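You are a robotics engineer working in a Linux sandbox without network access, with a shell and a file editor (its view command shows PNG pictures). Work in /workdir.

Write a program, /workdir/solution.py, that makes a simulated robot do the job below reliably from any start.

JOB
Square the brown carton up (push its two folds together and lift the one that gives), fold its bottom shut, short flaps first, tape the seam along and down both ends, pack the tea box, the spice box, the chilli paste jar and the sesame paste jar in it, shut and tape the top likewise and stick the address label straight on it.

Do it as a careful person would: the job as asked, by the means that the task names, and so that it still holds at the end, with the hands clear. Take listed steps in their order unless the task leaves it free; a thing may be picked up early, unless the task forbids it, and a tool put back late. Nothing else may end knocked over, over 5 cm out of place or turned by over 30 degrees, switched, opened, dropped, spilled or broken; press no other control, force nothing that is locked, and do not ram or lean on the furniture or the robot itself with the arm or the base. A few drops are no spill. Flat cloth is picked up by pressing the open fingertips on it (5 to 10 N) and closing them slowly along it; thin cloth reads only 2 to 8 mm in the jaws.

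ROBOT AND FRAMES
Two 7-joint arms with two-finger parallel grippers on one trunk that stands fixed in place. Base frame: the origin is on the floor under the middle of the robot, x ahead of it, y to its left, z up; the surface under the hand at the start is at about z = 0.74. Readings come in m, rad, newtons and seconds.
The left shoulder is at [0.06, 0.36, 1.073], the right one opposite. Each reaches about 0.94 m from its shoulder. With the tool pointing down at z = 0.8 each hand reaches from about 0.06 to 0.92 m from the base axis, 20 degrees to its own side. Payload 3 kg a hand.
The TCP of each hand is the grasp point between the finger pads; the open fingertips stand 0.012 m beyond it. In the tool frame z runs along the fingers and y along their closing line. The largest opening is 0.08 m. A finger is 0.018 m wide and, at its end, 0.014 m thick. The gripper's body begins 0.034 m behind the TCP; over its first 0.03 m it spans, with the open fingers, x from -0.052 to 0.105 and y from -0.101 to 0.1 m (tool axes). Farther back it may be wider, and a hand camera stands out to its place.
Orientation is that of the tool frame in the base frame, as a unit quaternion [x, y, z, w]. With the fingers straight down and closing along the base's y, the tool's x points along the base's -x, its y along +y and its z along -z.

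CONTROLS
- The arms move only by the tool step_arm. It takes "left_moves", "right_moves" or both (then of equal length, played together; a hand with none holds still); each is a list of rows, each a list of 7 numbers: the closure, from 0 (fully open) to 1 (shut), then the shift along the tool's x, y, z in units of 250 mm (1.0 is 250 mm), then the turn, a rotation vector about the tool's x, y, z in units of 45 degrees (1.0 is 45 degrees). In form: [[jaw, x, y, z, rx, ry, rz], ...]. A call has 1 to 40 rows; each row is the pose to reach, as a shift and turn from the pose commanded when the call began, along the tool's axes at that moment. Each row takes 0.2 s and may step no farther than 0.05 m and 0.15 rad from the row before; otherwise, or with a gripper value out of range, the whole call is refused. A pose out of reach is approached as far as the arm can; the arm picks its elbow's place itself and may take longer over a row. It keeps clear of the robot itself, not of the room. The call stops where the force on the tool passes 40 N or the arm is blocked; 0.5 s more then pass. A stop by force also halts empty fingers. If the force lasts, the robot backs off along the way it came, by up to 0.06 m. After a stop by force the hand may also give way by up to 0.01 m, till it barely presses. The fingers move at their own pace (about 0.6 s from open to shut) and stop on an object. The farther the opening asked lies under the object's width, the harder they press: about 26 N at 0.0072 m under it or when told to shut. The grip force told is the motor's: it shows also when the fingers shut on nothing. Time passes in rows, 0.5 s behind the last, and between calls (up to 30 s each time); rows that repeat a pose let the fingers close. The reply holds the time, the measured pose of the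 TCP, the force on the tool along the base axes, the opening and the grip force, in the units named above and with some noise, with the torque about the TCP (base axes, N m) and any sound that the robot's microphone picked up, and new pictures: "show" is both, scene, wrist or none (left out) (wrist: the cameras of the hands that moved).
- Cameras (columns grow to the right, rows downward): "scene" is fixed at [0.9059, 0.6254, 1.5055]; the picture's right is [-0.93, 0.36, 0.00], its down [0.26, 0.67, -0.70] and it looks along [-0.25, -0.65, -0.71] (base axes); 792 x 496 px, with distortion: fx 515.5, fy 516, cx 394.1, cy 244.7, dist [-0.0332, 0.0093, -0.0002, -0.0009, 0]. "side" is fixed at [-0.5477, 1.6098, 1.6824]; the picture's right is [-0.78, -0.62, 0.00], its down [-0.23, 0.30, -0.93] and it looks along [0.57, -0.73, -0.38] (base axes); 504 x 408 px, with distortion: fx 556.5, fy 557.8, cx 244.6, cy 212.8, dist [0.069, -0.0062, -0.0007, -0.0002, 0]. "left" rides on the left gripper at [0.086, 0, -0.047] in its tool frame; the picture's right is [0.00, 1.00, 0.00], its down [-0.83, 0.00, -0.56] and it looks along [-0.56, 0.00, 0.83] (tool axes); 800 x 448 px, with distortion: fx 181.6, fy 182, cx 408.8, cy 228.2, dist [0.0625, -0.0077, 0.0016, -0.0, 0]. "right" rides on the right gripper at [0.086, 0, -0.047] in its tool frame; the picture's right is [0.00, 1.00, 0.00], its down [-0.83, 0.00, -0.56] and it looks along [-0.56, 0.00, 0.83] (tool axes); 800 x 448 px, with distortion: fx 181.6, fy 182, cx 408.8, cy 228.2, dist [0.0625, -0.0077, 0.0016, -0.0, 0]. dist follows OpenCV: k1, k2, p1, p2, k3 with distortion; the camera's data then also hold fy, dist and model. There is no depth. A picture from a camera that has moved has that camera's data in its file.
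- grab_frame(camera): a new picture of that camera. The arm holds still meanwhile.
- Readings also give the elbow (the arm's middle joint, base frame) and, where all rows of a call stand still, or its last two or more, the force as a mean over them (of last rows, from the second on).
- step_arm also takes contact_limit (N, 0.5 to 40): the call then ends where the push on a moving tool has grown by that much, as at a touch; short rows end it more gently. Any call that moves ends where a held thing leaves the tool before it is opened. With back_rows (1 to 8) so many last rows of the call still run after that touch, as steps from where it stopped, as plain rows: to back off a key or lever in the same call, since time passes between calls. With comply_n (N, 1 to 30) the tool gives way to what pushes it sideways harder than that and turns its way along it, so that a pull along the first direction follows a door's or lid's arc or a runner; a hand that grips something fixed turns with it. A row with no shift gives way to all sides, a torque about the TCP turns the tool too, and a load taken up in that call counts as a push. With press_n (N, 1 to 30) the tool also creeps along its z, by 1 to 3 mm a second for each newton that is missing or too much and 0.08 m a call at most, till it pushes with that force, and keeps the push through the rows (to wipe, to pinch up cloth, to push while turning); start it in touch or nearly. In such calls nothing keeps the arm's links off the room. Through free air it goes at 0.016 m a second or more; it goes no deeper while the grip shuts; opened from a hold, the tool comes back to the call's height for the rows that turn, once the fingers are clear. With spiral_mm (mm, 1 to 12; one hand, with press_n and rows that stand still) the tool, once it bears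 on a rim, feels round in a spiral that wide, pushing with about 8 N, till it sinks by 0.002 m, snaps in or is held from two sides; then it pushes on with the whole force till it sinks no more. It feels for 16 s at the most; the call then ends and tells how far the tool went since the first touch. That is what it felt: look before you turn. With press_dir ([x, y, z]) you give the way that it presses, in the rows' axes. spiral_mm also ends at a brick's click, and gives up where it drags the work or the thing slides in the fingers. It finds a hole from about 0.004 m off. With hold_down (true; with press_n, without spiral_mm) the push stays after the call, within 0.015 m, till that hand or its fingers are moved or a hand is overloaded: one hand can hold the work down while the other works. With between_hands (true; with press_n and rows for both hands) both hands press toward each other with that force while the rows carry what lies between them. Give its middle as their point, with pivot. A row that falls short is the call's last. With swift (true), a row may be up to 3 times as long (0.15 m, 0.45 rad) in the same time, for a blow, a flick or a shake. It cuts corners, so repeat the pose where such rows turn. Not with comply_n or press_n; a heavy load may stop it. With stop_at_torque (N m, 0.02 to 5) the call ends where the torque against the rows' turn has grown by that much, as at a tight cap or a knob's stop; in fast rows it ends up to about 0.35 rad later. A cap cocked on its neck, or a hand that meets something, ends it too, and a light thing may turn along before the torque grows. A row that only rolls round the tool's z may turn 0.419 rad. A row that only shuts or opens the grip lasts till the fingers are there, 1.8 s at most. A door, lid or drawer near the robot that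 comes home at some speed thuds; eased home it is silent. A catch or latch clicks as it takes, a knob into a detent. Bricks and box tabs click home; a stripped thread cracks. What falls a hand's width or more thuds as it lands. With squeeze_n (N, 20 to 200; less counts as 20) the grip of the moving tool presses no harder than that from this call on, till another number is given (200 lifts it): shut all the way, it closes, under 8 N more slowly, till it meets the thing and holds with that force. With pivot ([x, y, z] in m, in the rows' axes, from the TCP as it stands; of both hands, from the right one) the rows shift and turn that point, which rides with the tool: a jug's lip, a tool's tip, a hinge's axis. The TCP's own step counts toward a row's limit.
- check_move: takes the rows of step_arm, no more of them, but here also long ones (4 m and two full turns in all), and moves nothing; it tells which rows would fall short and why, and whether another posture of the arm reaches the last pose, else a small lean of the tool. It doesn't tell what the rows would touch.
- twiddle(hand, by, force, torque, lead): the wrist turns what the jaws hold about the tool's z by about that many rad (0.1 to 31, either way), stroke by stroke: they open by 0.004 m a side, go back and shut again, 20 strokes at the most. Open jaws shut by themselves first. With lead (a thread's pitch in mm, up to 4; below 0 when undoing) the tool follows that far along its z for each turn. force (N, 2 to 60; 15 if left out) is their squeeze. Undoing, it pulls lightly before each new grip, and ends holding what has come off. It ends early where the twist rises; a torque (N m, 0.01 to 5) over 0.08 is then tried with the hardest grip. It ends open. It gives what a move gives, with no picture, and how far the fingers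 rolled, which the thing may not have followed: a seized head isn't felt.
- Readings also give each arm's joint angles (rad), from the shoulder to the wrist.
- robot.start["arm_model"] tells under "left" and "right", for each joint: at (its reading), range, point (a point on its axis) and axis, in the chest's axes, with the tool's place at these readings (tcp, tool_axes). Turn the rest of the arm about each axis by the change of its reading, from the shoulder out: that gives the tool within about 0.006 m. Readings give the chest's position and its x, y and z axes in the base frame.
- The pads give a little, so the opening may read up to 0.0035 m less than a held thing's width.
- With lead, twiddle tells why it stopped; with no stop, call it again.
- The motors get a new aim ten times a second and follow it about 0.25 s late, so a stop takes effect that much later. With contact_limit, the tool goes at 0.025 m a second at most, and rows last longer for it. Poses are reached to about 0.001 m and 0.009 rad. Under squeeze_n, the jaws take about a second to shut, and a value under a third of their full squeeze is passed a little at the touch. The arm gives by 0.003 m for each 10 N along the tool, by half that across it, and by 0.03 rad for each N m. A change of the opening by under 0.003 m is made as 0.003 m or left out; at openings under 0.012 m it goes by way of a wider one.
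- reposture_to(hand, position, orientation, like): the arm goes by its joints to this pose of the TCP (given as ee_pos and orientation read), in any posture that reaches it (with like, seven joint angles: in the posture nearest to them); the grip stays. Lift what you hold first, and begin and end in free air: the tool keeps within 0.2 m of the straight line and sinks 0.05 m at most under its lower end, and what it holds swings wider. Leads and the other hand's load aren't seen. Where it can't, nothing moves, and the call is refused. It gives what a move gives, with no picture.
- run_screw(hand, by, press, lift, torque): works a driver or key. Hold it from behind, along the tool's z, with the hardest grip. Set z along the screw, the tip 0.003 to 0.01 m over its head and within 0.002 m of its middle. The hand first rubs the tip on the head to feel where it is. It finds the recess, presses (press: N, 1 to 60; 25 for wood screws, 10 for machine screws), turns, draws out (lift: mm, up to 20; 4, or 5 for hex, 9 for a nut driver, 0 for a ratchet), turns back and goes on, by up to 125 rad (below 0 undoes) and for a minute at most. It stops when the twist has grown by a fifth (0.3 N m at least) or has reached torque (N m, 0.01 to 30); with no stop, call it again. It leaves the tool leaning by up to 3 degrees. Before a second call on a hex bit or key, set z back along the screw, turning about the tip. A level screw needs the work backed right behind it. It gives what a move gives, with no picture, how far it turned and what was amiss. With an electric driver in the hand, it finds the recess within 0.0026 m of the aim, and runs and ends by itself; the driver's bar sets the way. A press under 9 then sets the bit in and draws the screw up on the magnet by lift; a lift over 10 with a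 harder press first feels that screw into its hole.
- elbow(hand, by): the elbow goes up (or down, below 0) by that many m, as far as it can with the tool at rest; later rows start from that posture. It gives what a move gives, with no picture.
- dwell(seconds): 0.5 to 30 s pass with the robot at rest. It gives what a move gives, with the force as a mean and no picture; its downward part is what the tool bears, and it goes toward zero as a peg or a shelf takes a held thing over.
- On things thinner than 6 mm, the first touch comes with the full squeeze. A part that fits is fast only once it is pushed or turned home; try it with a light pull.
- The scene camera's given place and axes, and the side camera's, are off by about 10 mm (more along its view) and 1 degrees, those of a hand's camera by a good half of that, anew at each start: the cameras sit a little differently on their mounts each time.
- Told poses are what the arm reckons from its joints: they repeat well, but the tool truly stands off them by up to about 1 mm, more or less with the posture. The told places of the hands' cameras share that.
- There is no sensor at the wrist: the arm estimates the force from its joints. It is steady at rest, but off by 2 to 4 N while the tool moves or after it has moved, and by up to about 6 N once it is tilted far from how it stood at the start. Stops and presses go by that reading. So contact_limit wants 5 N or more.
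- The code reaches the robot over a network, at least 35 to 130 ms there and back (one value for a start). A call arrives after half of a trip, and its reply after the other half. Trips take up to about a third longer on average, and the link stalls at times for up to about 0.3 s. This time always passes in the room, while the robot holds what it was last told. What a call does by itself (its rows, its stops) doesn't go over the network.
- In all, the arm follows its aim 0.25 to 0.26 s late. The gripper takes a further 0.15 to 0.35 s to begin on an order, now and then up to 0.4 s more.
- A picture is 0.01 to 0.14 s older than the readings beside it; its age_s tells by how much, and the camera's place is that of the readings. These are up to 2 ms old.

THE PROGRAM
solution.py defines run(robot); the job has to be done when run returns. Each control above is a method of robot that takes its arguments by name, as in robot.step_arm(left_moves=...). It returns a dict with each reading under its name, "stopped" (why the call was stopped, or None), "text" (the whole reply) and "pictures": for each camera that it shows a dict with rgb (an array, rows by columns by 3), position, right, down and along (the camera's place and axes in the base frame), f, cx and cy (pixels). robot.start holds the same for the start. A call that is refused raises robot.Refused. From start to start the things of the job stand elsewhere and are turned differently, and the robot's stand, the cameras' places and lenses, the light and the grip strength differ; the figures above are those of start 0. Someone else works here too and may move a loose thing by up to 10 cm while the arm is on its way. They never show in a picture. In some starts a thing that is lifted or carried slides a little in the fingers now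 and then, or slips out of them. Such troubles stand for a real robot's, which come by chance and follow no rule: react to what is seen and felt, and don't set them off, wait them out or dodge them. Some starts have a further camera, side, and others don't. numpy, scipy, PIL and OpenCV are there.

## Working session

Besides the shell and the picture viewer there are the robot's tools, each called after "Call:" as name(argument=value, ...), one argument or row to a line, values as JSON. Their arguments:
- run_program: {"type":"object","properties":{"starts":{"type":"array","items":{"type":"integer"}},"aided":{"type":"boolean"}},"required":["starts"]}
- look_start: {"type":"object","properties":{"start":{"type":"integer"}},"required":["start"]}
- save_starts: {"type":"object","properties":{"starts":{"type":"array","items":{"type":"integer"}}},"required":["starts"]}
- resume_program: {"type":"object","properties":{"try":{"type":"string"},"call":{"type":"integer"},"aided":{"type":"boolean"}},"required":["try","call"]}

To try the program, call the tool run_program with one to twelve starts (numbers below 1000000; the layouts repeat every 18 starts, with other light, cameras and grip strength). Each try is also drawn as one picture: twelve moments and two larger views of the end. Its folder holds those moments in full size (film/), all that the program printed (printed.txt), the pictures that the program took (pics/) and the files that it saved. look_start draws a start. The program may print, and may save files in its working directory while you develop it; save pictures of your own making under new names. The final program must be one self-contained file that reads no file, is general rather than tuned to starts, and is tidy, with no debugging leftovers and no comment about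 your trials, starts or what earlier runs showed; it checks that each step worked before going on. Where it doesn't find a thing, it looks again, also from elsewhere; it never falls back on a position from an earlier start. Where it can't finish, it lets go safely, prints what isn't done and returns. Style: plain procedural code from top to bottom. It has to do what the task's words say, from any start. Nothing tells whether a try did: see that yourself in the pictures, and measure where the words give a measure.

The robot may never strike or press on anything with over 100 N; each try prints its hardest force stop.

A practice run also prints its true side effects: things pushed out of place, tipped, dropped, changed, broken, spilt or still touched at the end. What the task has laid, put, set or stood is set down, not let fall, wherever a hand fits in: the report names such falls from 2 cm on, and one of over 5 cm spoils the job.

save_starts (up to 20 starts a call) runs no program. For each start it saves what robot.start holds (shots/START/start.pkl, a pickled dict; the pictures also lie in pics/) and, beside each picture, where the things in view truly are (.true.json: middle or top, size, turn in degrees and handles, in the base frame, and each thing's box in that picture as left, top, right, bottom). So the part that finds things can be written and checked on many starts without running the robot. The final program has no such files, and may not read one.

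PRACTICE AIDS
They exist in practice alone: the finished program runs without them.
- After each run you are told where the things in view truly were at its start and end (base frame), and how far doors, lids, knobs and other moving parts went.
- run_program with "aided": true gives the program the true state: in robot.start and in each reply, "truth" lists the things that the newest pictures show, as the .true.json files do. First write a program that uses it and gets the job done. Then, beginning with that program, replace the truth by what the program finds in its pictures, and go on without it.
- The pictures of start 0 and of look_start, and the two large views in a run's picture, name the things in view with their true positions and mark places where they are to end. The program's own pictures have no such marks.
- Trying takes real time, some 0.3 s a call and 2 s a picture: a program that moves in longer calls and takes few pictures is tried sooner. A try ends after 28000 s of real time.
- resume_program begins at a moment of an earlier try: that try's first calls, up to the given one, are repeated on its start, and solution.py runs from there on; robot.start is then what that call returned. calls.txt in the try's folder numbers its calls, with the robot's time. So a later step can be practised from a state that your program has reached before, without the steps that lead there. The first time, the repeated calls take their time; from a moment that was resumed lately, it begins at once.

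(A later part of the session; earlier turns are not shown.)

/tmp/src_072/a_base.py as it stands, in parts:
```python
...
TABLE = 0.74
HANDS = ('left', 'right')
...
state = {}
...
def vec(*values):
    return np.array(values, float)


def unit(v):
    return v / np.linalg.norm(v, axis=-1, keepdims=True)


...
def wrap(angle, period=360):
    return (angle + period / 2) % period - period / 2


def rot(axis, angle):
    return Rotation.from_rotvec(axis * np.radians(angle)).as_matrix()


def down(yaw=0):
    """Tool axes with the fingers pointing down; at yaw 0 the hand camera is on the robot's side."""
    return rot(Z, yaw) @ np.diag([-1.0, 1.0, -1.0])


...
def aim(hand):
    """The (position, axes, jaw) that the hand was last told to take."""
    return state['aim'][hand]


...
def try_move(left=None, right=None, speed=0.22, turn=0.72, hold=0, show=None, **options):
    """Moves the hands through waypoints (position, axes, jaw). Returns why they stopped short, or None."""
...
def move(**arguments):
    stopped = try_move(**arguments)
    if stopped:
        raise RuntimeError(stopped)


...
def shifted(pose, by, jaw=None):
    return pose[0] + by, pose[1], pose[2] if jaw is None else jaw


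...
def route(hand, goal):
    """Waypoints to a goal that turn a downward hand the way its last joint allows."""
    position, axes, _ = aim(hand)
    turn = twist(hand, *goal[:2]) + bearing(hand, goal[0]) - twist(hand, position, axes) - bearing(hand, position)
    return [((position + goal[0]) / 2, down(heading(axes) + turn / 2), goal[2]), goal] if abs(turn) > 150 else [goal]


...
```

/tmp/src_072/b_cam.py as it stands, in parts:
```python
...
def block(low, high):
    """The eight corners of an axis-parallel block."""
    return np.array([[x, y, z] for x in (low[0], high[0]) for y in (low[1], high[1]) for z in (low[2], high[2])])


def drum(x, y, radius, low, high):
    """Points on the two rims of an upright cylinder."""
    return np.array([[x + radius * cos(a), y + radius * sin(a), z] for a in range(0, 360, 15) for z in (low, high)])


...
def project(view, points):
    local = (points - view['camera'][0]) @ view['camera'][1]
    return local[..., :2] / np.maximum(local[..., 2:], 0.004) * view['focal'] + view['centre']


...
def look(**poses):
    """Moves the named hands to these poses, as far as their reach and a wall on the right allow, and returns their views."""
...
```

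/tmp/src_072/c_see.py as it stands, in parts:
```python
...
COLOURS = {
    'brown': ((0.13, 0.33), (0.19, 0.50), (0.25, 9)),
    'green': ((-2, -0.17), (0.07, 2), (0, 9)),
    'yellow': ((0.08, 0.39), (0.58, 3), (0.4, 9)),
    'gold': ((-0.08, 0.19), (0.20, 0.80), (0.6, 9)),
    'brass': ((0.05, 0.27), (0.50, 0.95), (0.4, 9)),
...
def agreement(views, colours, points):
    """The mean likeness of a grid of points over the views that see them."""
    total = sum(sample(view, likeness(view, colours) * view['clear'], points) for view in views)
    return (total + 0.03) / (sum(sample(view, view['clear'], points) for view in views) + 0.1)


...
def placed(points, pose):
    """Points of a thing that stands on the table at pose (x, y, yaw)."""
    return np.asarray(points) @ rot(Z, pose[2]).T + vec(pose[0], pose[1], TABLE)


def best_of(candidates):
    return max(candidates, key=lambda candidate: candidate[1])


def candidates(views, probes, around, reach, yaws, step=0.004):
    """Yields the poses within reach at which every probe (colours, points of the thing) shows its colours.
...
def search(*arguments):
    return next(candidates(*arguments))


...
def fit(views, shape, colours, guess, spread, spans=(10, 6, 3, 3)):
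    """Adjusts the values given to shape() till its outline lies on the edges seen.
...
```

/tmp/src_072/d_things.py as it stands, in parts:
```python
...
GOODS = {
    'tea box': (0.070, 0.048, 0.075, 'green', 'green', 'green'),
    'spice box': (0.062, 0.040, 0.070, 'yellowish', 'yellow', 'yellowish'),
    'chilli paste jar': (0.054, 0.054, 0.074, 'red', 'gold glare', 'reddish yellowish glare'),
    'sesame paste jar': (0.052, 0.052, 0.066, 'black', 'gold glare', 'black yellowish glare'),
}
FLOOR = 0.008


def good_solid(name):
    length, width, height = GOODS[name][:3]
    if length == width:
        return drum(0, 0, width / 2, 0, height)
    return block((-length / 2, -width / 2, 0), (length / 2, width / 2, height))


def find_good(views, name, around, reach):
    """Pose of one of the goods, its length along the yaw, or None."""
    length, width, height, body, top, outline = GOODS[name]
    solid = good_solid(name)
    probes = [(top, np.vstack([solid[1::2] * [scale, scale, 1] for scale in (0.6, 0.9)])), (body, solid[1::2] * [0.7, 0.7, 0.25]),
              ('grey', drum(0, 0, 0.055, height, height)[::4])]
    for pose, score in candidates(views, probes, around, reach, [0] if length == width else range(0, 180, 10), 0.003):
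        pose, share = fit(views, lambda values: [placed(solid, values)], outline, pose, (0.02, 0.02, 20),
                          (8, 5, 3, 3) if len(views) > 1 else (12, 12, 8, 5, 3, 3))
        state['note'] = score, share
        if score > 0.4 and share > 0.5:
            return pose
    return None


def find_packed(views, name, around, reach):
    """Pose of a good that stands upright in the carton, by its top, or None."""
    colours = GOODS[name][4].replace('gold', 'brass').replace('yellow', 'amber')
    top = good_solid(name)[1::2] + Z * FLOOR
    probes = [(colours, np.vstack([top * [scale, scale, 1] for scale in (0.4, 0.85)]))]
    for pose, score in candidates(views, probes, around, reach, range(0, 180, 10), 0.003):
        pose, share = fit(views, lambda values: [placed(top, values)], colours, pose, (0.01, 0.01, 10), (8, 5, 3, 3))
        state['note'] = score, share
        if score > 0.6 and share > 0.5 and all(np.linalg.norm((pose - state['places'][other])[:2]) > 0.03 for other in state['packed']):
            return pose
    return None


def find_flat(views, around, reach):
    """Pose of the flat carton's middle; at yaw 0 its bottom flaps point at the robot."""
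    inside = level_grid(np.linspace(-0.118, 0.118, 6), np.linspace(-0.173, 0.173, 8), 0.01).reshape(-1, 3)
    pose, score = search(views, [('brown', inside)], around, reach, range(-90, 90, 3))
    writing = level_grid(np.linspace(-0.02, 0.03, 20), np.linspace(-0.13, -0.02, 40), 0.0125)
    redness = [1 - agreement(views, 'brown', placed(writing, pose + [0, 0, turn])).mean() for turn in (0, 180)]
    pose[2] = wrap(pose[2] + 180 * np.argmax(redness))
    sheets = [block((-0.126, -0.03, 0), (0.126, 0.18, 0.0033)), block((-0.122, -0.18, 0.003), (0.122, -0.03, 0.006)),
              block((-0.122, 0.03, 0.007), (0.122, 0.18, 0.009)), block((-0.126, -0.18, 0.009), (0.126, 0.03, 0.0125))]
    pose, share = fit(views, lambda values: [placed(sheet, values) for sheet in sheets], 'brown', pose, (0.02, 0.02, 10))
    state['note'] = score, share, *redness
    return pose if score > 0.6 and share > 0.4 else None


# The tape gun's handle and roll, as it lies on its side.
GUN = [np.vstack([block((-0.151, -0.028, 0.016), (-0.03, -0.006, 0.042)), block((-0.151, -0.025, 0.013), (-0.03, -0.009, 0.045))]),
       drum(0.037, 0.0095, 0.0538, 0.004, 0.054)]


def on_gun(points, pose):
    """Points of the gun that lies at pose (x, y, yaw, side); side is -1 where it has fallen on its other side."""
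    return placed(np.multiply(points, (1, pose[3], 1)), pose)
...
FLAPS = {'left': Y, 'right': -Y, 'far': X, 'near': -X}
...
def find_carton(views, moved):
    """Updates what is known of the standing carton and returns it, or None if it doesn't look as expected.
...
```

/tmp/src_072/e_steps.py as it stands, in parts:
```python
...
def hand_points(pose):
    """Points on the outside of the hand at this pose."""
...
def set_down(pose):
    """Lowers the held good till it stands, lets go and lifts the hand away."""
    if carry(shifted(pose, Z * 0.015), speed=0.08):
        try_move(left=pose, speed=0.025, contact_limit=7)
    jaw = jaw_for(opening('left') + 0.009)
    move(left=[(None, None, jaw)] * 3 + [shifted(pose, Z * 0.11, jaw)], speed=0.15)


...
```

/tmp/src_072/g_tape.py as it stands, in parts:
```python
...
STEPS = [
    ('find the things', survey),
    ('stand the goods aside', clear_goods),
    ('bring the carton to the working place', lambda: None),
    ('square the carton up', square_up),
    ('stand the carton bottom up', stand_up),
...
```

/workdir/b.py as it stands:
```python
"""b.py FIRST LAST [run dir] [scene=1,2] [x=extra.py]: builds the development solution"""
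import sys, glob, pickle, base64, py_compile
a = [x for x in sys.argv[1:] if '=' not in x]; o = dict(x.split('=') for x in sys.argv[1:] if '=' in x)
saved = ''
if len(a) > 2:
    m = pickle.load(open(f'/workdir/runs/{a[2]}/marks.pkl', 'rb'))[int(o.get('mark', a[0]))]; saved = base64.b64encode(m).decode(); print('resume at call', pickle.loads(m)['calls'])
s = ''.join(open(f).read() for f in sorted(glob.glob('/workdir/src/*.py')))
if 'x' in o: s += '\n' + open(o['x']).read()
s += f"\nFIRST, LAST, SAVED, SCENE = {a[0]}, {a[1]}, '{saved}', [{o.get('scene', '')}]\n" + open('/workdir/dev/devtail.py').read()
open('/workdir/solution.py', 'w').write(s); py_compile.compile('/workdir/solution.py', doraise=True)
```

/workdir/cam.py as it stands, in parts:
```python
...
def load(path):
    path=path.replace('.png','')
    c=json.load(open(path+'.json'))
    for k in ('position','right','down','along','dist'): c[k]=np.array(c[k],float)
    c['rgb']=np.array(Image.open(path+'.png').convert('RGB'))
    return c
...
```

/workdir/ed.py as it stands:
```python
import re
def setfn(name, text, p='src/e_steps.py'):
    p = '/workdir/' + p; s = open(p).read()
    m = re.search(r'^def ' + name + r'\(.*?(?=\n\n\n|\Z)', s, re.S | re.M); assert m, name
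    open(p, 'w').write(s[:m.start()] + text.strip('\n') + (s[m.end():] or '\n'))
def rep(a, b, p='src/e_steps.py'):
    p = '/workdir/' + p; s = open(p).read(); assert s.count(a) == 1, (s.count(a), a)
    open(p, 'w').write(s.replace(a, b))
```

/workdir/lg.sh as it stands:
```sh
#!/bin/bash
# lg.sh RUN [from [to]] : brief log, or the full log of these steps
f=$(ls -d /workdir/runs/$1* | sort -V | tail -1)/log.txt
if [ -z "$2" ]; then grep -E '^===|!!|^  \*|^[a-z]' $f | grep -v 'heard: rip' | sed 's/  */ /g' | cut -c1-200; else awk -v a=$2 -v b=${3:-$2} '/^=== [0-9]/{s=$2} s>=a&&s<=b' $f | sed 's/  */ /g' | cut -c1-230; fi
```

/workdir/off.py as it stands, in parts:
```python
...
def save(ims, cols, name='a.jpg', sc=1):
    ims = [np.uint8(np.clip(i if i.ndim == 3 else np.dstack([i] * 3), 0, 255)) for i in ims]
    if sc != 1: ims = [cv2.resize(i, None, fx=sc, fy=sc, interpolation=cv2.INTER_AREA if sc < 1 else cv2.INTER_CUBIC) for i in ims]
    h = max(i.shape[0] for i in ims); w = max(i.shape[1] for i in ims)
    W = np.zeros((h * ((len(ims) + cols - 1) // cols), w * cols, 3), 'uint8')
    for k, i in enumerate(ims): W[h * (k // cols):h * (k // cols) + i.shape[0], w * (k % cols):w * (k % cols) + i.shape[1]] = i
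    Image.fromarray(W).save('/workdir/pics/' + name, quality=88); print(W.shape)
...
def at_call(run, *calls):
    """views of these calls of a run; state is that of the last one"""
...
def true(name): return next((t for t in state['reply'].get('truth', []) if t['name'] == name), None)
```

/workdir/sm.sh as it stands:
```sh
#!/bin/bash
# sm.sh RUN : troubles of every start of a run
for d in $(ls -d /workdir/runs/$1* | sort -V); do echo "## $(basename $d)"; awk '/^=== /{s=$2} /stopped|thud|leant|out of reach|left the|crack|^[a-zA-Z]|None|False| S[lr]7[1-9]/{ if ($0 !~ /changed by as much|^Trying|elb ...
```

View /workdir/pics/a.jpg

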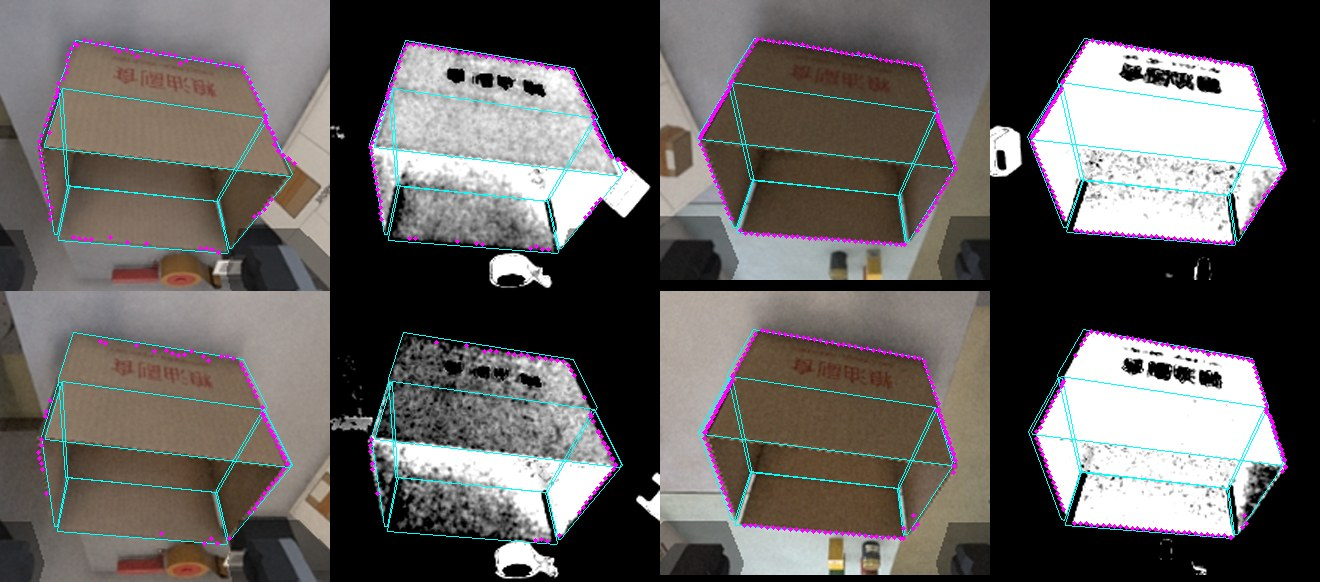

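```bash
cd /workdir && nproc && cat > cart.py <<'E'
"""offline regression of find_carton on recorded looks"""
exec(open('off.py').read())
import re, multiprocessing as mp
cv2.setNumThreads(1)
def job(a):
    d, n, step, var = a
    if var is not None: COLOURS['card' if 'card' in COLOURS else 'brown'] = var
    vs = at_call(os.path.basename(d), n); t = true('brown carton inside')
    moved = {5: HANDS, 7: HANDS, 9: FLAPS, 11: HANDS, 13: HANDS, 15: ('far', 'near'), 16: HANDS, 17: HANDS}.get(step, ())
    before = dict(state['carton']['flaps']); c = find_carton(vs, moved)
    if c is None: return d[-11:], n, step, state['note'][0], np.nan, np.nan
    return d[-11:], n, step, state['note'][0], 1000 * np.linalg.norm(c['pose'][:2] - t['top'][:2]) if t else np.nan, max([abs(c['flaps'][f] - before[f]) for f in moved] + [0])
jobs = []
for d in sorted(sum((glob.glob(f'runs/{r}*') for r in sys.argv[1].split(',')), [])):
    step = n = None; seen = set()
    for l in open(d + '/log.txt'):
        if l.startswith('==='): step = int(l.split()[1])
        if l.startswith('['): n = int(re.match(r'\[(\d+)', l)[1])
        if l.startswith('failed'): break
        if l.startswith('  * carton') and step not in seen: jobs.append((d, n, step)); seen.add(step)
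for var in eval(sys.argv[2]) if len(sys.argv) > 2 else [None]:
    with mp.Pool(4) as p: R = p.map(job, [(*j, var) for j in jobs])
    A = np.array([r[3:] for r in R]); print(var, len(R), 'share', np.percentile(A[:, 0], [0, 2, 10, 50]).round(2), 'err', np.nanpercentile(A[:, 1], [50, 90, 100]).round(1), 'flap', np.nanpercentile(A[:, 2], [50, 90, 100]).round())
    print('  ', [(r[0][-2:], r[1], r[2], round(r[3], 2), round(r[5]) if r[5] == r[5] else None) for r in R if r[3] < .68 or r[5] > 14][:14])
E
time python3 cart.py 072,063 "[None,((0.09,0.33),(0.12,0.5),(0.25,9)),((0.06,0.35),(0.09,0.55),(0.2,9))]" 2>&1 | sed 's/np.float64//g'
```

```text
2
multiprocessing.pool.RemoteTraceback: 
"""
Traceback (most recent call last):
  File "/workdir/cart.py", line 8, in job
    vs = at_call(os.path.basename(d), n); t = true('brown carton inside')
  File "<string>", line 49, in at_call
KeyError: 233
"""

The above exception was the direct cause of the following exception:

Traceback (most recent call last):
  File "/workdir/cart.py", line 22, in <module>
    with mp.Pool(4) as p: R = p.map(job, [(*j, var) for j in jobs])
                              ~~~~~^^^^^^^^^^^^^^^^^^^^^^^^^^^^^^^^
KeyError: 233
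real	1m7.101s
user	2m4.691s
sys	0m2.317s
```

```bash
cd /workdir && sed -i "s/if l.startswith('\['): n =/if l.startswith('[') and 'reposture' not in l: n =/; s/mp.Pool(4)/mp.Pool(2)/; s/and step not in seen:/and step not in seen and step in (4, 5, 7, 9, 13, 17):/" cart.py && time OMP_NUM_THREADS=1 OPENBLAS_NUM_THREADS=1 python3 cart.py 072,063 "[None,((0.09,0.33),(0.12,0.5),(0.25,9)),((0.06,0.35),(0.09,0.55),(0.2,9))]" 2>&1 | sed 's/np.float64//g'
```

```text
None 83 share [0.55 0.59 0.72 0.9 ] err [2.9 3.9 4.3] flap [ 2.  9. 77.]
   [('21', 74, 4, (0.64), 0), ('21', 79, 5, (0.61), 2), ('21', 153, 9, (0.59), None), ('24', 158, 9, (0.75), 77), ('33', 77, 4, (0.59), None), ('33', 84, 5, (0.55), None), ('33', 158, 9, (0.59), None)]
((0.09, 0.33), (0.12, 0.5), (0.25, 9)) 83 share [0.79 0.82 0.85 0.93] err [2.5 3.9 5.2] flap [ 2.  6. 10.]
   []
((0.06, 0.35), (0.09, 0.55), (0.2, 9)) 83 share [0.7  0.72 0.79 0.89] err [2.4 3.9 4.8] flap [ 2.  6. 10.]
   []
real	2m40.141s
user	5m5.974s
sys	0m4.095s
```

```bash
cd /workdir && python3 - <<'E'
from ed import *
rep("'brown': ((0.13, 0.33), (0.19, 0.50), (0.25, 9)),","'brown': ((0.09, 0.33), (0.12, 0.50), (0.25, 9)),",'src/c_see.py')
E
cat goods.py; OMP_NUM_THREADS=1 python3 goods.py 030 2>&1 | tail -22 | cut -c1-170; ./lg.sh 072_start33 1 | grep -A8 '^\[33\]' | sed 's/ |C.*//' | cut -c1-120; ./lg.sh 072_start30 14 | sed 's/ |C.*//' | head -24 | cut -c1-120
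```

```text
exec(open('off.py').read())
import re
from multiprocessing import Pool
cv2.setNumThreads(1)
def one(d):
    run=os.path.basename(d); out=[]
    try: R=pickle.load(open(d+'/replies.pkl','rb')); L=open(d+'/log.txt').read().split('\n')
    except Exception: return out
    n=None; step=None; seen=set()
    for l in L:
        if l.startswith('=== '): step=l.split()[1]
        if m:=re.match(r'\[(\d+)\]',l): n=int(m[1])
        if m:=re.match(r'  \* good (\w+ (?:box|paste jar)) .* true (\S+) y(\S+) t(\d+)',l):
            name=m[1]; tr=vec(*map(float,m[2].split(',')))/1000
            try:
                if step=='0':
                    if name in seen: continue
                    if not seen:
                        views=at_call(run,*sorted(R)[:5]); ms=match_features(views); calibrate(views,ms); balance(views); calibrate(views,ms,find_flat(views,(0.62,-0.05),.35))
                    seen.add(name); kind='S'; p=find_good(views,name,(0.65,0.1),.45)
                else:
                    views=at_call(run,n); close=measured('left')[0][2]<.9; kind='C' if close else 'F'
                    around=state['places'][name]
                    if close and np.linalg.norm((around-tr)[:2])>.03: kind='M'
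                    p=find_good(views,name,around,.05 if close else .3)
            except Exception as e: out.append((run,n,name,'E',0,0,0,0)); continue
            err=-1 if p is None else np.linalg.norm((p-tr)[:2])*1000
            out.append((run,n,name,kind,err,0 if p is None or 'jar' in name else wrap(p[2]-float(m[3]),180),*state['note']))
    return out
if __name__=='__main__':
    ds=[d for d in sorted(glob.glob('runs/*')) if os.path.basename(d)>=sys.argv[1]]
    res=sum(Pool(2).map(one,ds,1),[])
    for kind in 'SCFME':
        for name in GOODS:
            a=np.array([r[4:] for r in res if r[2]==name and r[3]==kind],float)
            if len(a): print(kind,name,len(a),'none',(a[:,0]<0).sum(),'err %.1f %.1f'%(np.median(a[:,0]),a[:,0].max()),'yaw %.1f'%abs(a[:,1]).max(),'score %.2f share %.2f'%(a[:,2].min(),a[:,3].min()))
    for r in res:
        if r[3] in 'SCF' and (r[4]<0 or r[4]>4 or r[7]<.56) or r[3]=='M' and r[4]>4: print(r[:4],np.round(r[4:],2))
('055_start26', 195, 'chilli paste jar', 'F') [-1.    0.    0.33  0.35]
('055_start26', 196, 'chilli paste jar', 'F') [-1.    0.    0.33  0.  ]
('055_start26', 197, 'chilli paste jar', 'F') [-1.    0.    0.35  0.  ]
('055_start26', 204, 'chilli paste jar', 'C') [-1.    0.    0.12  0.  ]
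('055_start26', 205, 'chilli paste jar', 'F') [-1.    0.    0.32  0.  ]
('055_start26', 206, 'chilli paste jar', 'F') [-1.    0.    0.33  0.  ]
('055_start26', 207, 'chilli paste jar', 'F') [-1.    0.    0.35  0.  ]
('058_start19', 251, 'spice box', 'F') [-1.    0.    0.41  0.41]
('058_start19', 252, 'spice box', 'F') [-1.    0.    0.43  0.49]
('058_start19', 253, 'spice box', 'F') [-1.    0.    0.38  0.03]
('058_start19', 260, 'spice box', 'C') [-1.    0.    0.3   0.23]
('058_start19', 261, 'spice box', 'F') [-1.    0.    0.41  0.4 ]
('058_start19', 262, 'spice box', 'F') [-1.    0.    0.43  0.19]
('058_start19', 263, 'spice box', 'F') [-1.    0.    0.37  0.  ]
('058_start19', 270, 'spice box', 'C') [-1.    0.    0.3   0.24]
('058_start19', 271, 'spice box', 'F') [-1.    0.    0.4   0.45]
('058_start19', 272, 'spice box', 'F') [299.84  88.84   0.43   0.51]
('058_start19', 275, 'spice box', 'F') [-1.    0.    0.4   0.33]
('058_start19', 276, 'spice box', 'F') [-1.    0.    0.41  0.3 ]
('058_start19', 277, 'spice box', 'F') [-1.    0.    0.4   0.42]
('063_start21', 39, 'chilli paste jar', 'C') [-1.    0.    0.33  0.32]
('072_start24', 41, 'spice box', 'C') [7.53 0.16 0.76 0.51]
[33] l:654,448,894 e74,-183,-0 F-0,0,-0 w1 !!heard: thud; stopped in row 4 (left hand): the held thing left the tool; th
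[34] l:604,440,1080 F2,-0,-0 w80
 * good spice box 614,441 154.9 (69 76) true 616,442,771 y-26 t90 
[35] l:614,441,1030 F1,0,-0 w80 
[36] l:614,442,865 F0,0,1 w80
 * good spice box 613,445 155.8 (72 71) true 616,442,771 y-26 t90 
[37] l:614,444,850 F-1,0,0 w58 
[38] l:613,444,794 F-0,-0,0 w58 
[39] l:613,444,794 F-0,-0,0 w39 
=== 14 pack the goods t=432.9
[171] l:580,674,994 F-1,2,-2 w80 
[172] l:580,675,866 F1,1,-1 w80
 * good chilli paste jar 580,675 28.2 (63 65) true 581,674,777 y-53 t0 
[173] l:580,675,853 F-1,3,1 w72 
[174] l:581,675,803 F-2,2,0 w72 
[175] l:581,675,803 F-2,2,0 w53 
[176] l:581,675,903 F-1,2,-3 w53 
[177] l:620,-5,980 e2,-0,-1 F-0,1,-4 w53 
[178] l:620,-5,980 e2,-0,-1 F-0,2,-4 w53 r:555,-120,1043 F-1,1,-0 w80
 * carton True 576,29 y0.6 sk-1.2 -53/-53/-50/-50 (80 0) true 578,31,748 y180 t 87 b:90/./90/. t:-53/-53/-54/-53
[179] l:620,-6,960 F-1,2,-2 w53 
[180] l:620,-7,826 F-1,1,0 w53 
[181] l:620,-6,812 e2,-0,1 F0,1,2 w53 
[182] l:620,-6,921 F-0,2,-2 w62 
[183] l:577,9,955 F0,1,-2 w80
[184] l:556,179,1042 F-2,-1,-1 w80 r:555,-120,1043 F-2,0,0 w80
 * carton True 575,31 y0.1 sk-1.3 -53/-54/-54/-53 (91 -0) true 579,31,748 y180 t 87 b:90/90/./. t:-53/-53/-54/-53
 * packed chilli paste jar 620,-6 -0.6 (84 100) true 620,-7,784 y-51 t0 
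[185] l:481,569,994 F-2,2,-2 w80 
[186] l:480,570,866 F1,1,-1 w80
 * good sesame paste jar 480,570 26.3 (63 84) true 480,570,773 y-166 t0 
[187] l:479,571,853 F-1,2,0 w70 
[188] l:479,571,804 F-0,0,1 w70 
```

```bash
cd /workdir && cat > x5.py <<'E'
def attempt(step, robot):
    step()
def tip_all():
    """lays the goods down in various ways"""
    rng = np.random.default_rng(int(state['reply']['left_ee_pos'][0] * 1e5))
    for k, name in enumerate(sorted(GOODS, key=lambda n: state['places'][n][1])):
        pose = state['places'][name]; L, W, H = GOODS[name][:3]
        across = k % 2 or 'jar' in name
        move(left=route('left', (placed(Z * .17, pose), down(0 if across else -90), 0)))
        if not across:
            move(left=(placed(Z * (H - .016), pose), down(-90), 0), speed=.08); move(left=(None, None, 1), hold=4, squeeze_n=20)
        else:
            move(left=(placed(Z * (H - .016), pose), down(0), 0), speed=.08); move(left=(None, None, 1), hold=4, squeeze_n=20)
        spot = vec(state['bays'][0][0] + .1 * (k % 2), state['bays'][2][1] - .42 + .14 * k, 0)
        try_move(left=[shifted(aim('left'), Z * .1), (placed(Z * (H + .084), spot), down(0), 1)]); set_down((placed(Z * (H - .016), spot), down(0), 1))
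        g = placed(Z * (H / 2 + .012) + X * .012, spot), down(0) @ rot(Y, 45), 0
        move(left=[shifted(g, Z * .1), shifted(g, -g[1][:, 2] * .05)]); move(left=g, speed=.06); move(left=(None, None, 1), hold=4, squeeze_n=20)
        yaw = rng.uniform(-100, 30); T = W if across else L
        e = placed(Z * (T / 2 + .013) - X * .012, (*spot[:2], yaw)), down(yaw) @ rot(Y, -45), 1
        try_move(left=[shifted(aim('left'), Z * .04), shifted(e, Z * .04)]); set_down(e)
        state['places'][name] = spot
        look(left=(placed((-.05, 0, .34), spot), down(), 0)); look(left=(placed((0, 0, .2), spot), down(), 0)); look(left=(placed((0, 0, .125), spot), down(), 0)); look(left=(placed((0, 0, .125), spot), down(-120), 0))
STEPS[2] = ('tip', tip_all)
E
python3 - <<'E'
exec(open('off.py').read())
for t in (30,35,40,45,50,55,60,-30,-35,-40,-45,-50):
    p=hand_points((np.zeros(3),down(0)@rot(Y,t),0)); print(t, (p[16:,2].min()*1000).round(), end='; ')
E
```

```text
30 12.0; 35 6.0; 40 0.0; 45 -6.0; 50 -12.0; 55 -18.0; 60 -23.0; -30 -4.0; -35 -14.0; -40 -23.0; -45 -32.0; -50 -43.0; 
```

```bash
cd /workdir && cat > x5.py <<'E'
def attempt(step, robot):
    step()
def tip_all():
    """lays the goods down in various ways"""
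    seed = int(state['reply']['left_ee_pos'][0] * 1e5) + int(state['grey']['left'][0] * 100); rng = np.random.default_rng(seed)
    for k, name in enumerate(sorted(GOODS, key=lambda n: state['places'][n][1])):
        pose = state['places'][name]; L, W, H = GOODS[name][:3]
        across = rng.random() < .6 or 'jar' in name
        g = placed(Z * (H - .016), pose), down(0 if across else -90), 0
        move(left=route('left', shifted(g, Z * .1))); move(left=g, speed=.08); move(left=(None, None, 1), hold=4, squeeze_n=20)
        spot = vec(state['bays'][0][0] - .03 + .13 * (k % 2), state['bays'][2][1] - .34 + .1 * k, 0)
        try_move(left=[shifted(aim('left'), Z * .02), (placed(Z * (H + .004), spot), down(-90), 1)]); set_down((placed(Z * (H - .016), spot), down(-90), 1))
        g = placed(Z * (H / 2 + .012), spot), down(-90) @ rot(Y, -45), 0
        move(left=[shifted(g, Z * .1), shifted(g, -g[1][:, 2] * .05)]); move(left=g, speed=.06); move(left=(None, None, 1), hold=4, squeeze_n=20)
        yaw = rng.uniform(-130, -30); T = W if across else L
        e = placed(Z * (T / 2 + .001) + X * .012, (*spot[:2], yaw)), down(yaw) @ rot(Y, 45), 1
        try_move(left=[shifted(aim('left'), Z * .03), shifted(e, Z * .04)]); set_down(e)
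        state['places'][name] = spot
        look(left=(placed((-.05, 0, .34), spot), down(), 0)); look(left=(placed((0, 0, .2), spot), down(), 0)); look(left=(placed((0, 0, .125), spot), down(), 0)); look(left=(placed((0, 0, .125), spot), down(-120), 0))
STEPS[2] = ('tip', tip_all)
E
python3 b.py 2 2 072_start25 x=x5.py
```

```text
resume at call 46
```

Call:
resume_program(
  try="072_start25",
  call=46,
  aided=true,
)

```text
start 25: the program ran to its end; ended at 130 s after 9 calls; force stops 1, the hardest at 40 N; side effects: none; picture: runs/073_start25/film.png
truly, at the start (base frame, m): brown carton middle [0.52, 0.027, 0.742], turned -2.0 degrees; tea box middle [0.438, 0.341, 0.777], turned -123.0 degrees; brown carton inside top [0.518, -0.017, 0.818], turned -2.0 degrees; spice box middle [0.753, 0.223, 0.775], turned -30.0 degrees; chilli paste jar middle [0.63, 0.232, 0.777], turned -170.0 degrees; sesame paste jar middle [0.513, 0.245, 0.773], turned -112.0 degrees; address label middle [0.714, -0.24, 0.815], turned -102.0 degrees; label feeder middle [0.74, -0.245, 0.777], turned -102.0 degrees; brown carton back bottom flap middle [0.666, -0.067, 0.751], turned to 0.0 degrees (shut 90.0, open 0.0); brown carton front bottom flap middle [0.516, -0.061, 0.742], turned to 0.0 degrees (shut 90.0, open 0.0); brown carton right bottom flap middle [0.696, -0.064, 0.744], turned to -0.0 degrees (shut 90.0, open 0.0); brown carton left bottom flap middle [0.487, -0.056, 0.748], turned to 0.0 degrees (shut 90.0, open 0.0); red tape gun middle [0.616, -0.419, 0.769], turned 7.0 degrees; brown carton left top flap middle [0.493, 0.113, 0.748], turned to 0.0 degrees (shut 90.0, open 0.0); brown carton back wall middle [0.67, 0.022, 0.751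], turned to 178.0 degrees (shut 90.0, open 0.0); brown carton front top flap middle [0.523, 0.116, 0.742], turned to 0.0 degrees (shut 90.0, open 0.0)
truly, at the end (base frame, m): brown carton middle [0.52, 0.027, 0.742], turned -2.0 degrees; tea box middle [0.552, 0.361, 0.777], turned -90.0 degrees; brown carton inside top [0.518, -0.017, 0.818], turned -2.0 degrees; spice box middle [0.48, 0.805, 0.775], turned -90.0 degrees; chilli paste jar middle [0.58, 0.805, 0.777], turned 99.0 degrees; sesame paste jar middle [0.48, 0.7, 0.773], turned -111.0 degrees; address label middle [0.714, -0.24, 0.815], turned -102.0 degrees; brown carton front top flap middle [0.523, 0.116, 0.742], turned to 0.0 degrees (shut 90.0, open 0.0); brown carton left top flap middle [0.493, 0.113, 0.748], turned to 0.0 degrees (shut 90.0, open 0.0); label feeder middle [0.74, -0.245, 0.777], turned -102.0 degrees; brown carton back top flap middle [0.673, 0.111, 0.751], turned to 0.0 degrees (shut 90.0, open 0.0); brown carton right top flap middle [0.703, 0.105, 0.744], turned to -0.0 degrees (shut 90.0, open 0.0); brown carton back bottom flap middle [0.666, -0.067, 0.751], turned to 0.0 degrees (shut 90.0, open 0.0); red tape gun middle [0.616, -0.419, 0.769], turned 7.0 degrees; brown carton right bottom flap middle [0.696, -0.064, 0.744], turned to -0.0 degrees (shut 90.0, open 0.0); brown carton left wall middle [0.49, 0.029, 0.748], turned to 2.0 degrees (shut 90.0, open 0.0)
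truly, parts that move: brown carton back bottom flap turns from 90 (shut) to 0 (open) degrees: 0 at the start, 0 to 0 on the way, 0 at the end; brown carton front bottom flap turns from 90 (shut) to 0 (open) degrees: 0 at the start, 0 to 0 on the way, 0 at the end; brown carton right bottom flap turns from 90 (shut) to 0 (open) degrees: -0 at the start, -0 to -0 on the way, -0 at the end; brown carton left bottom flap turns from 90 (shut) to 0 (open) degrees: 0 at the start, 0 to 0 on the way, 0 at the end; brown carton left top flap turns from 90 (shut) to 0 (open) degrees: 0 at the start, 0 to 0 on the way, 0 at the end; brown carton back wall turns from 90 (shut) to 0 (open) degrees: 178 at the start, 178 to 178 on the way, 178 at the end; brown carton front top flap turns from 90 (shut) to 0 (open) degrees: 0 at the start, 0 to 0 on the way, 0 at the end; brown carton back top flap turns from 90 (shut) to 0 (open) degrees: 0 at the start, 0 to 0 on the way, 0 at the end
```

```bash
cd /workdir && ./sm.sh 073; cat > tipv.py <<'E'
exec(open('off.py').read())
ims=[]
for run in sys.argv[1:]:
  R=sorted(pickle.load(open(glob.glob(f'runs/{run}*')[0]+'/replies.pkl','rb')))
  for k in range(0,len(R)-3,4):
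    for n in R[k:k+4]:
        v,=at_call(run,n); name=min(GOODS,key=lambda g:np.linalg.norm(state['places'][g][:2]-aim('left')[0][:2]-[.05*(n==R[k]),0])); t=true(name)
        if not t: print('no truth',name); ims.append(np.zeros((9,9,3))); continue
        c=vec(*t['centre']); p=project(v,c+block((-.05,-.05,-.03),(.05,.05,.035))); lo=np.maximum(p.min(0).astype(int),0); hi=p.max(0).astype(int)
        ims.append(cv2.resize(v['rgb'][lo[1]:hi[1],lo[0]:hi[0]],(200,170),interpolation=cv2.INTER_CUBIC))
    print(name,t and (t['centre'],t['yaw'],t['tilt']))
save(ims,4 if len(ims)<17 else 8)
E
python3 tipv.py 073
```

```text
## 073_start25
2: [55] l:551,367,796 e1,7,6 F-2,0,-1 w80 !!stopped in row 5 (left hand): the force on the tool passed its limit at 40 N (the readings are from after the stop); the comma
2: failed move:136 < tip_all:1767 < go:1837 RuntimeError: stopped in row 5 (left hand): the force on the tool passed its limit at 40 N (the read
2: crashed RuntimeError: stopped in row 5 (left hand): the force on the tool passed its limit at 40 N (the readings are from after the stop); the commanded pose is now thTraceback (most recent call last):
  File "/workdir/tipv.py", line 12, in <module>
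    save(ims,4 if len(ims)<17 else 8)
    ~~~~^^^^^^^^^^^^^^^^^^^^^^^^^^^^^
  File "<string>", line 22, in save
ValueError: max() iterable argument is empty
```

View /workdir/pics/a.jpg

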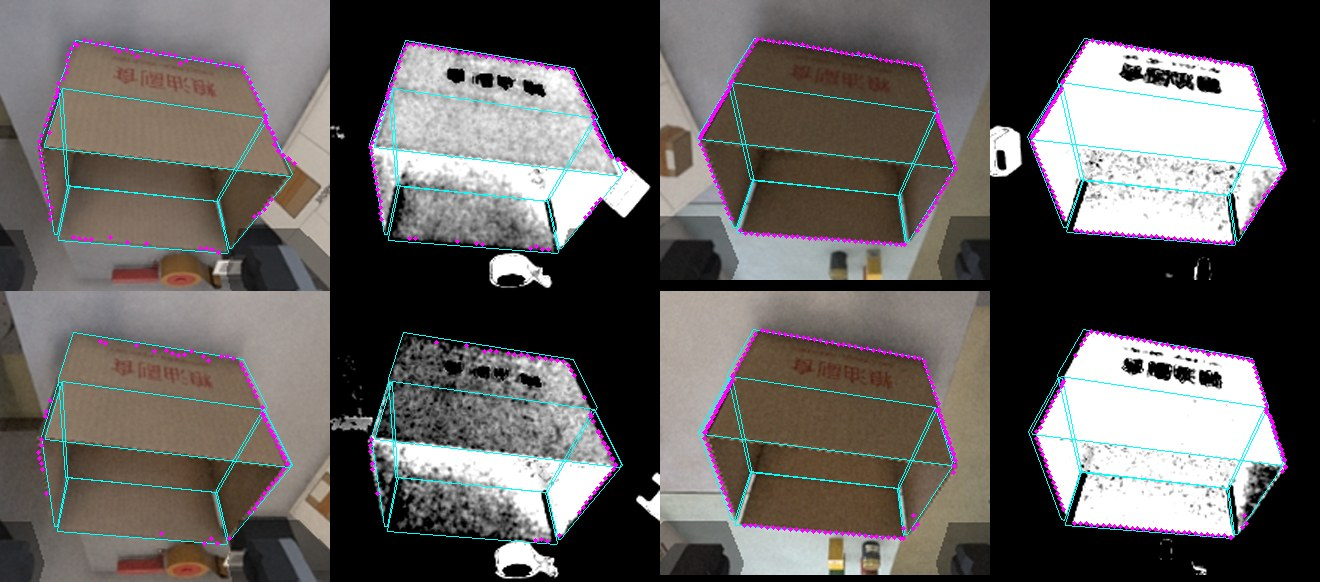

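```bash
cd /workdir && python3 - <<'E'
from ed import *
rep("g = placed(Z * (H / 2 + .012), spot), down(-90) @ rot(Y, -45), 0","T = W if across else L; g = placed(Z * (H - .016) + Y * (T / 2 - .022), spot), down(-90) @ rot(Y, -45), 0",'x5.py')
rep("e = placed(Z * (T / 2 + .001) + X * .012,","e = placed(Z * (T - .021) + X * (H / 2 - .016),",'x5.py')
E
python3 b.py 2 2 072_start25 x=x5.py
```

```text
resume at call 46
```

Call:
resume_program(
  try="072_start25",
  call=46,
  aided=true,
)

```text
start 25: the program ran to its end; ended at 279 s after 76 calls; force stops 0; side effects: none; picture: runs/074_start25/film.png
truly, at the start (base frame, m): brown carton middle [0.52, 0.027, 0.742], turned -2.0 degrees; tea box middle [0.438, 0.341, 0.777], turned -123.0 degrees; brown carton inside top [0.518, -0.017, 0.818], turned -2.0 degrees; spice box middle [0.753, 0.223, 0.775], turned -30.0 degrees; chilli paste jar middle [0.63, 0.232, 0.777], turned -170.0 degrees; sesame paste jar middle [0.513, 0.245, 0.773], turned -112.0 degrees; address label middle [0.714, -0.24, 0.815], turned -102.0 degrees; label feeder middle [0.74, -0.245, 0.777], turned -102.0 degrees; brown carton back bottom flap middle [0.666, -0.067, 0.751], turned to 0.0 degrees (shut 90.0, open 0.0); brown carton front bottom flap middle [0.516, -0.061, 0.742], turned to 0.0 degrees (shut 90.0, open 0.0); brown carton right bottom flap middle [0.696, -0.064, 0.744], turned to -0.0 degrees (shut 90.0, open 0.0); brown carton left bottom flap middle [0.487, -0.056, 0.748], turned to 0.0 degrees (shut 90.0, open 0.0); red tape gun middle [0.616, -0.419, 0.769], turned 7.0 degrees; brown carton left top flap middle [0.493, 0.113, 0.748], turned to 0.0 degrees (shut 90.0, open 0.0);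 brown carton back wall middle [0.67, 0.022, 0.751], turned to 178.0 degrees (shut 90.0, open 0.0); brown carton front top flap middle [0.523, 0.116, 0.742], turned to 0.0 degrees (shut 90.0, open 0.0)
truly, at the end (base frame, m): brown carton middle [0.52, 0.027, 0.742], turned -2.0 degrees; tea box middle [0.551, 0.361, 0.775], turned -21.0 degrees; brown carton inside top [0.518, -0.017, 0.818], turned -2.0 degrees; spice box middle [0.551, 0.56, 0.771], turned 53.0 degrees; chilli paste jar middle [0.68, 0.661, 0.767], turned 20.0 degrees; sesame paste jar middle [0.681, 0.461, 0.766], turned -122.0 degrees; address label middle [0.714, -0.24, 0.815], turned -102.0 degrees; red tape gun middle [0.616, -0.419, 0.769], turned 7.0 degrees; label feeder middle [0.74, -0.245, 0.777], turned -102.0 degrees; brown carton left top flap middle [0.493, 0.113, 0.748], turned to 0.0 degrees (shut 90.0, open 0.0); brown carton front top flap middle [0.523, 0.116, 0.742], turned to 0.0 degrees (shut 90.0, open 0.0); brown carton back top flap middle [0.673, 0.111, 0.751], turned to 0.0 degrees (shut 90.0, open 0.0)
truly, parts that move: brown carton back bottom flap turns from 90 (shut) to 0 (open) degrees: 0 at the start, 0 to 0 on the way, 0 at the end; brown carton front bottom flap turns from 90 (shut) to 0 (open) degrees: 0 at the start, 0 to 0 on the way, 0 at the end; brown carton right bottom flap turns from 90 (shut) to 0 (open) degrees: -0 at the start, -0 to -0 on the way, -0 at the end; brown carton left bottom flap turns from 90 (shut) to 0 (open) degrees: 0 at the start, 0 to 0 on the way, 0 at the end; brown carton left top flap turns from 90 (shut) to 0 (open) degrees: 0 at the start, 0 to 0 on the way, 0 at the end; brown carton back wall turns from 90 (shut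) to 0 (open) degrees: 178 at the start, 178 to 178 on the way, 178 at the end; brown carton front top flap turns from 90 (shut) to 0 (open) degrees: 0 at the start, 0 to 0 on the way, 0 at the end; brown carton right wall turns from 90 (shut) to 0 (open) degrees: 2 at the start, 2 to 2 on the way, 2 at the end
```

```bash
cd /workdir && ./sm.sh 074; python3 tipv.py 074
```

```text
## 074_start25
2: [108] l:680,700,834 F-3,0,-2 w80 Sl712 
2: The carton is packed, taped and labelled.
tea box ([0.551, 0.361, 0.775], -21.0, 90)
sesame paste jar ([0.681, 0.461, 0.766], -122.0, 90)
spice box ([0.551, 0.56, 0.771], 53.0, 90)
chilli paste jar ([0.68, 0.661, 0.767], 20.0, 90)
(680, 800, 3)
```

View /workdir/pics/a.jpg

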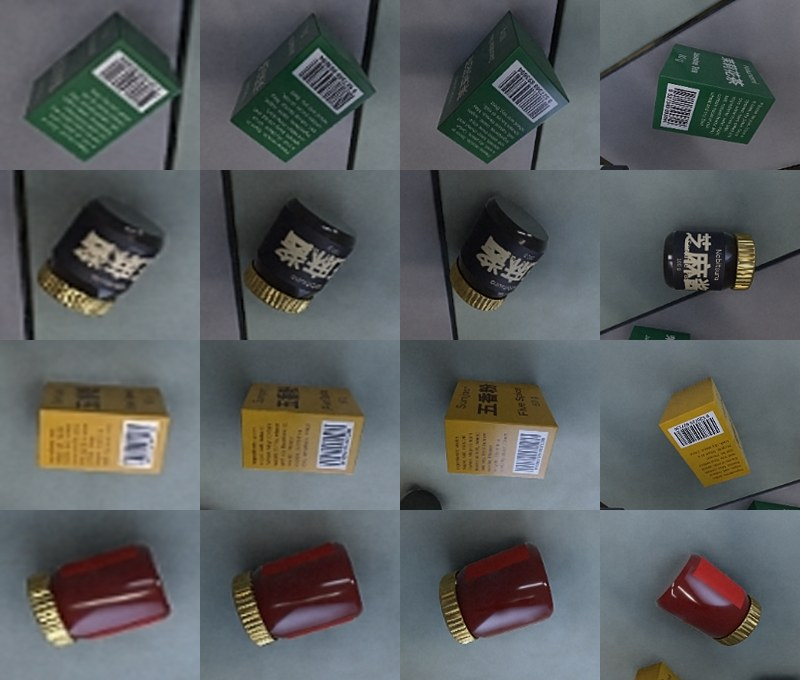

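```bash
cd /workdir && python3 - <<'E'
from ed import *
d='src/c_see.py' if 'def find_good' in open('src/c_see.py').read() else 'src/d_things.py'
rep('''FLOOR = 0.008
''','''FLOOR = 0.008
# How a good can rest: upright, its top toward the yaw with a narrow or a broad side up, or upside down.
RESTS = [np.eye(3), rot(Y, 90), rot(Y, 90) @ rot(Z, 90), rot(Y, 180)]
''',d)
rep('''def find_good(views, name, around, reach):
    """Pose of one of the goods, its length along the yaw, or None."""''','''def good_size(name, pose):
    return abs(RESTS[int(pose[3])]).round() @ GOODS[name][:3]


def on_good(name, points, pose):
    """Points of the good that rests at pose (x, y, yaw, rest)."""
    return placed((points - Z * GOODS[name][2] / 2) @ RESTS[int(pose[3])].T + Z * good_size(name, pose)[2] / 2, pose)


def find_good(views, name, around, reach):
    """Pose of an upright good, its length along the yaw, or None."""''',d)
rep('''        if score > 0.4 and share > 0.5:
            return pose
    return None
''','''        if score > 0.4 and share > 0.5:
            return vec(*pose, 0)
    return None


def right_way_up(views, name, pose):
    """From -1 to 1, how much more a jar's lid or a box's bar codes show where they should than at the other end."""
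    length, width, height = GOODS[name][:3]
    if length == width:
        colours, marks = 'gold brass glare', drum(0, 0, width / 2 - 0.002, height - 0.009, height - 0.002)
        normals = unit(marks * [1, 1, 0] + Z * 0.02)
    else:
        colours = 'grey'
        marks = np.vstack([block((-length / 2, -y, 0.15 * height), (length / 2, y, 0.3 * height)) for y in np.linspace(0.001, 0.012, 6)])
        normals = unit(marks * X)
    points, opposite = (on_good(name, each, pose)[None] for each in (marks, marks * [1, 1, -1] + Z * height))
    contrasts = []
    for view in views:
        facing = ((on_good(name, marks + normals, pose) - points) * unit(view['camera'][0] - points)).sum(-1) > 0.2
        contrasts += list((agreement([view], colours, points) - agreement([view], colours, opposite))[facing])
    return sum(contrasts) / (len(contrasts) + 1)


def find_fallen(views, name, around, reach):
    """Pose of a good that may rest on any of its sides, or None."""
    body, outline, solid = GOODS[name][3].replace('ish', ''), GOODS[name][5], good_solid(name)
    probes = [(body, drum(0, 0, 0.012, 0.02, 0.035)), ('grey brown', drum(0, 0, 0.08, 0.03, 0.03))]
    core, fits = 0.85 * solid + 0.15 * solid.mean(0), []
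    for place, score in candidates(views, probes, around, reach, [0]):
        for rest in range(4 * (score > 0.4)):
            probes = [(outline, on_good(name, core, (0, 0, 0, rest)).round(2) - Z * TABLE)]
            for turn in (0, 90):
                guess, _ = search(views, probes, place, 0.04, range(turn, turn + 90, 10))
                pose, share = fit(views, lambda values: [on_good(name, solid, (*values, rest))], outline, guess, (0.02, 0.02, 30), (10, 6, 4, 3))
                for each in (vec(*pose, rest), vec(*pose + Z * 180, rest)):
                    fits.append((each, share + 0.4 * right_way_up(views, name, each) + score / 2))
    state['note'] = [max((f[1] for f in fits if f[0][3] == r), default=0) for r in range(4)]
    return best_of(fits + [(None, 0.85)])[0]
''',d)
rep('''for other in state['packed']):
            return pose''','''for other in state['packed']):
            return vec(*pose, 0)''',d)
rep("np.linalg.norm((pose - state['places'][other])[:2]) > 0.03","np.linalg.norm(pose[:2] - state['places'][other][:2]) > 0.03",d)
E
cat > fall.py <<'E'
exec(open('off.py').read())
for run in sys.argv[1:]:
  R=sorted(pickle.load(open(glob.glob(f'runs/{run}*')[0]+'/replies.pkl','rb')))
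  for k in range(0,len(R)-3,4):
    for calls,reach in (([R[k]],.3),(R[k+2:k+4],.05)):
        vs=at_call(run,*calls); name=min(GOODS,key=lambda g:np.linalg.norm(state['places'][g][:2]-aim('left')[0][:2]-[.05*(reach>.1),0]))
        for g in (GOODS if reach>.1 and k in (0,12) else [name]):
            t=true(g); t0=time.time(); p=find_fallen(vs,g,state['places'][g],reach)
            print(run,g[:6],len(calls),None if p is None else 'e%.0f y%.0f r%d'%(1000*np.linalg.norm(p[:2]-t['centre'][:2]) if t else -1,wrap(p[2]),p[3]),np.round(state['note'],2),t and (t['centre'][2],t['yaw'],t['tilt']),'%.1fs'%(time.time()-t0))
E
python3 fall.py 074
```

```text
074 tea bo 1 e2 y-48 r1 [1.14 1.62 1.   1.14] (0.775, -21.0, 90) 1.8s
074 spice  1 e33 y-90 r1 [1.21 1.28 1.11 1.13] (0.775, -90.0, 0) 1.6s
074 chilli 1 e1 y171 r0 [1.66 1.19 1.19 1.16] (0.777, 99.0, 0) 1.3s
074 sesame 1 e2 y-121 r0 [1.39 1.09 1.09 1.05] (0.773, -111.0, 0) 0.7s
074 tea bo 2 e0 y-45 r1 [1.   1.49 0.91 1.  ] (0.775, -21.0, 90) 2.3s
074 sesame 1 e5 y-31 r1 [1.   1.08 1.08 0.87] (0.766, -122.0, 90) 1.3s
074 sesame 2 e1 y-33 r1 [0.5  1.2  1.2  0.51] (0.766, -122.0, 90) 2.3s
074 spice  1 e11 y86 r2 [1.13 1.22 1.23 1.13] (0.771, 53.0, 90) 1.5s
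074 spice  2 e0 y-94 r1 [1.   1.6  1.04 1.  ] (0.771, 53.0, 90) 1.9s
074 tea bo 1 e1 y-45 r1 [1.26 1.79 1.   1.26] (0.775, -21.0, 90) 1.9s
074 spice  1 e0 y-94 r1 [1.29 1.68 0.69 1.29] (0.771, 53.0, 90) 1.0s
074 chilli 1 e1 y-71 r1 [0.94 1.76 1.76 0.94] (0.767, 20.0, 90) 1.6s
074 sesame 1 e1 y-32 r1 [0.87 1.54 1.54 0.85] (0.766, -122.0, 90) 1.5s
074 chilli 2 e1 y-70 r1 [0.61 1.59 1.59 0.59] (0.767, 20.0, 90) 2.2s
```

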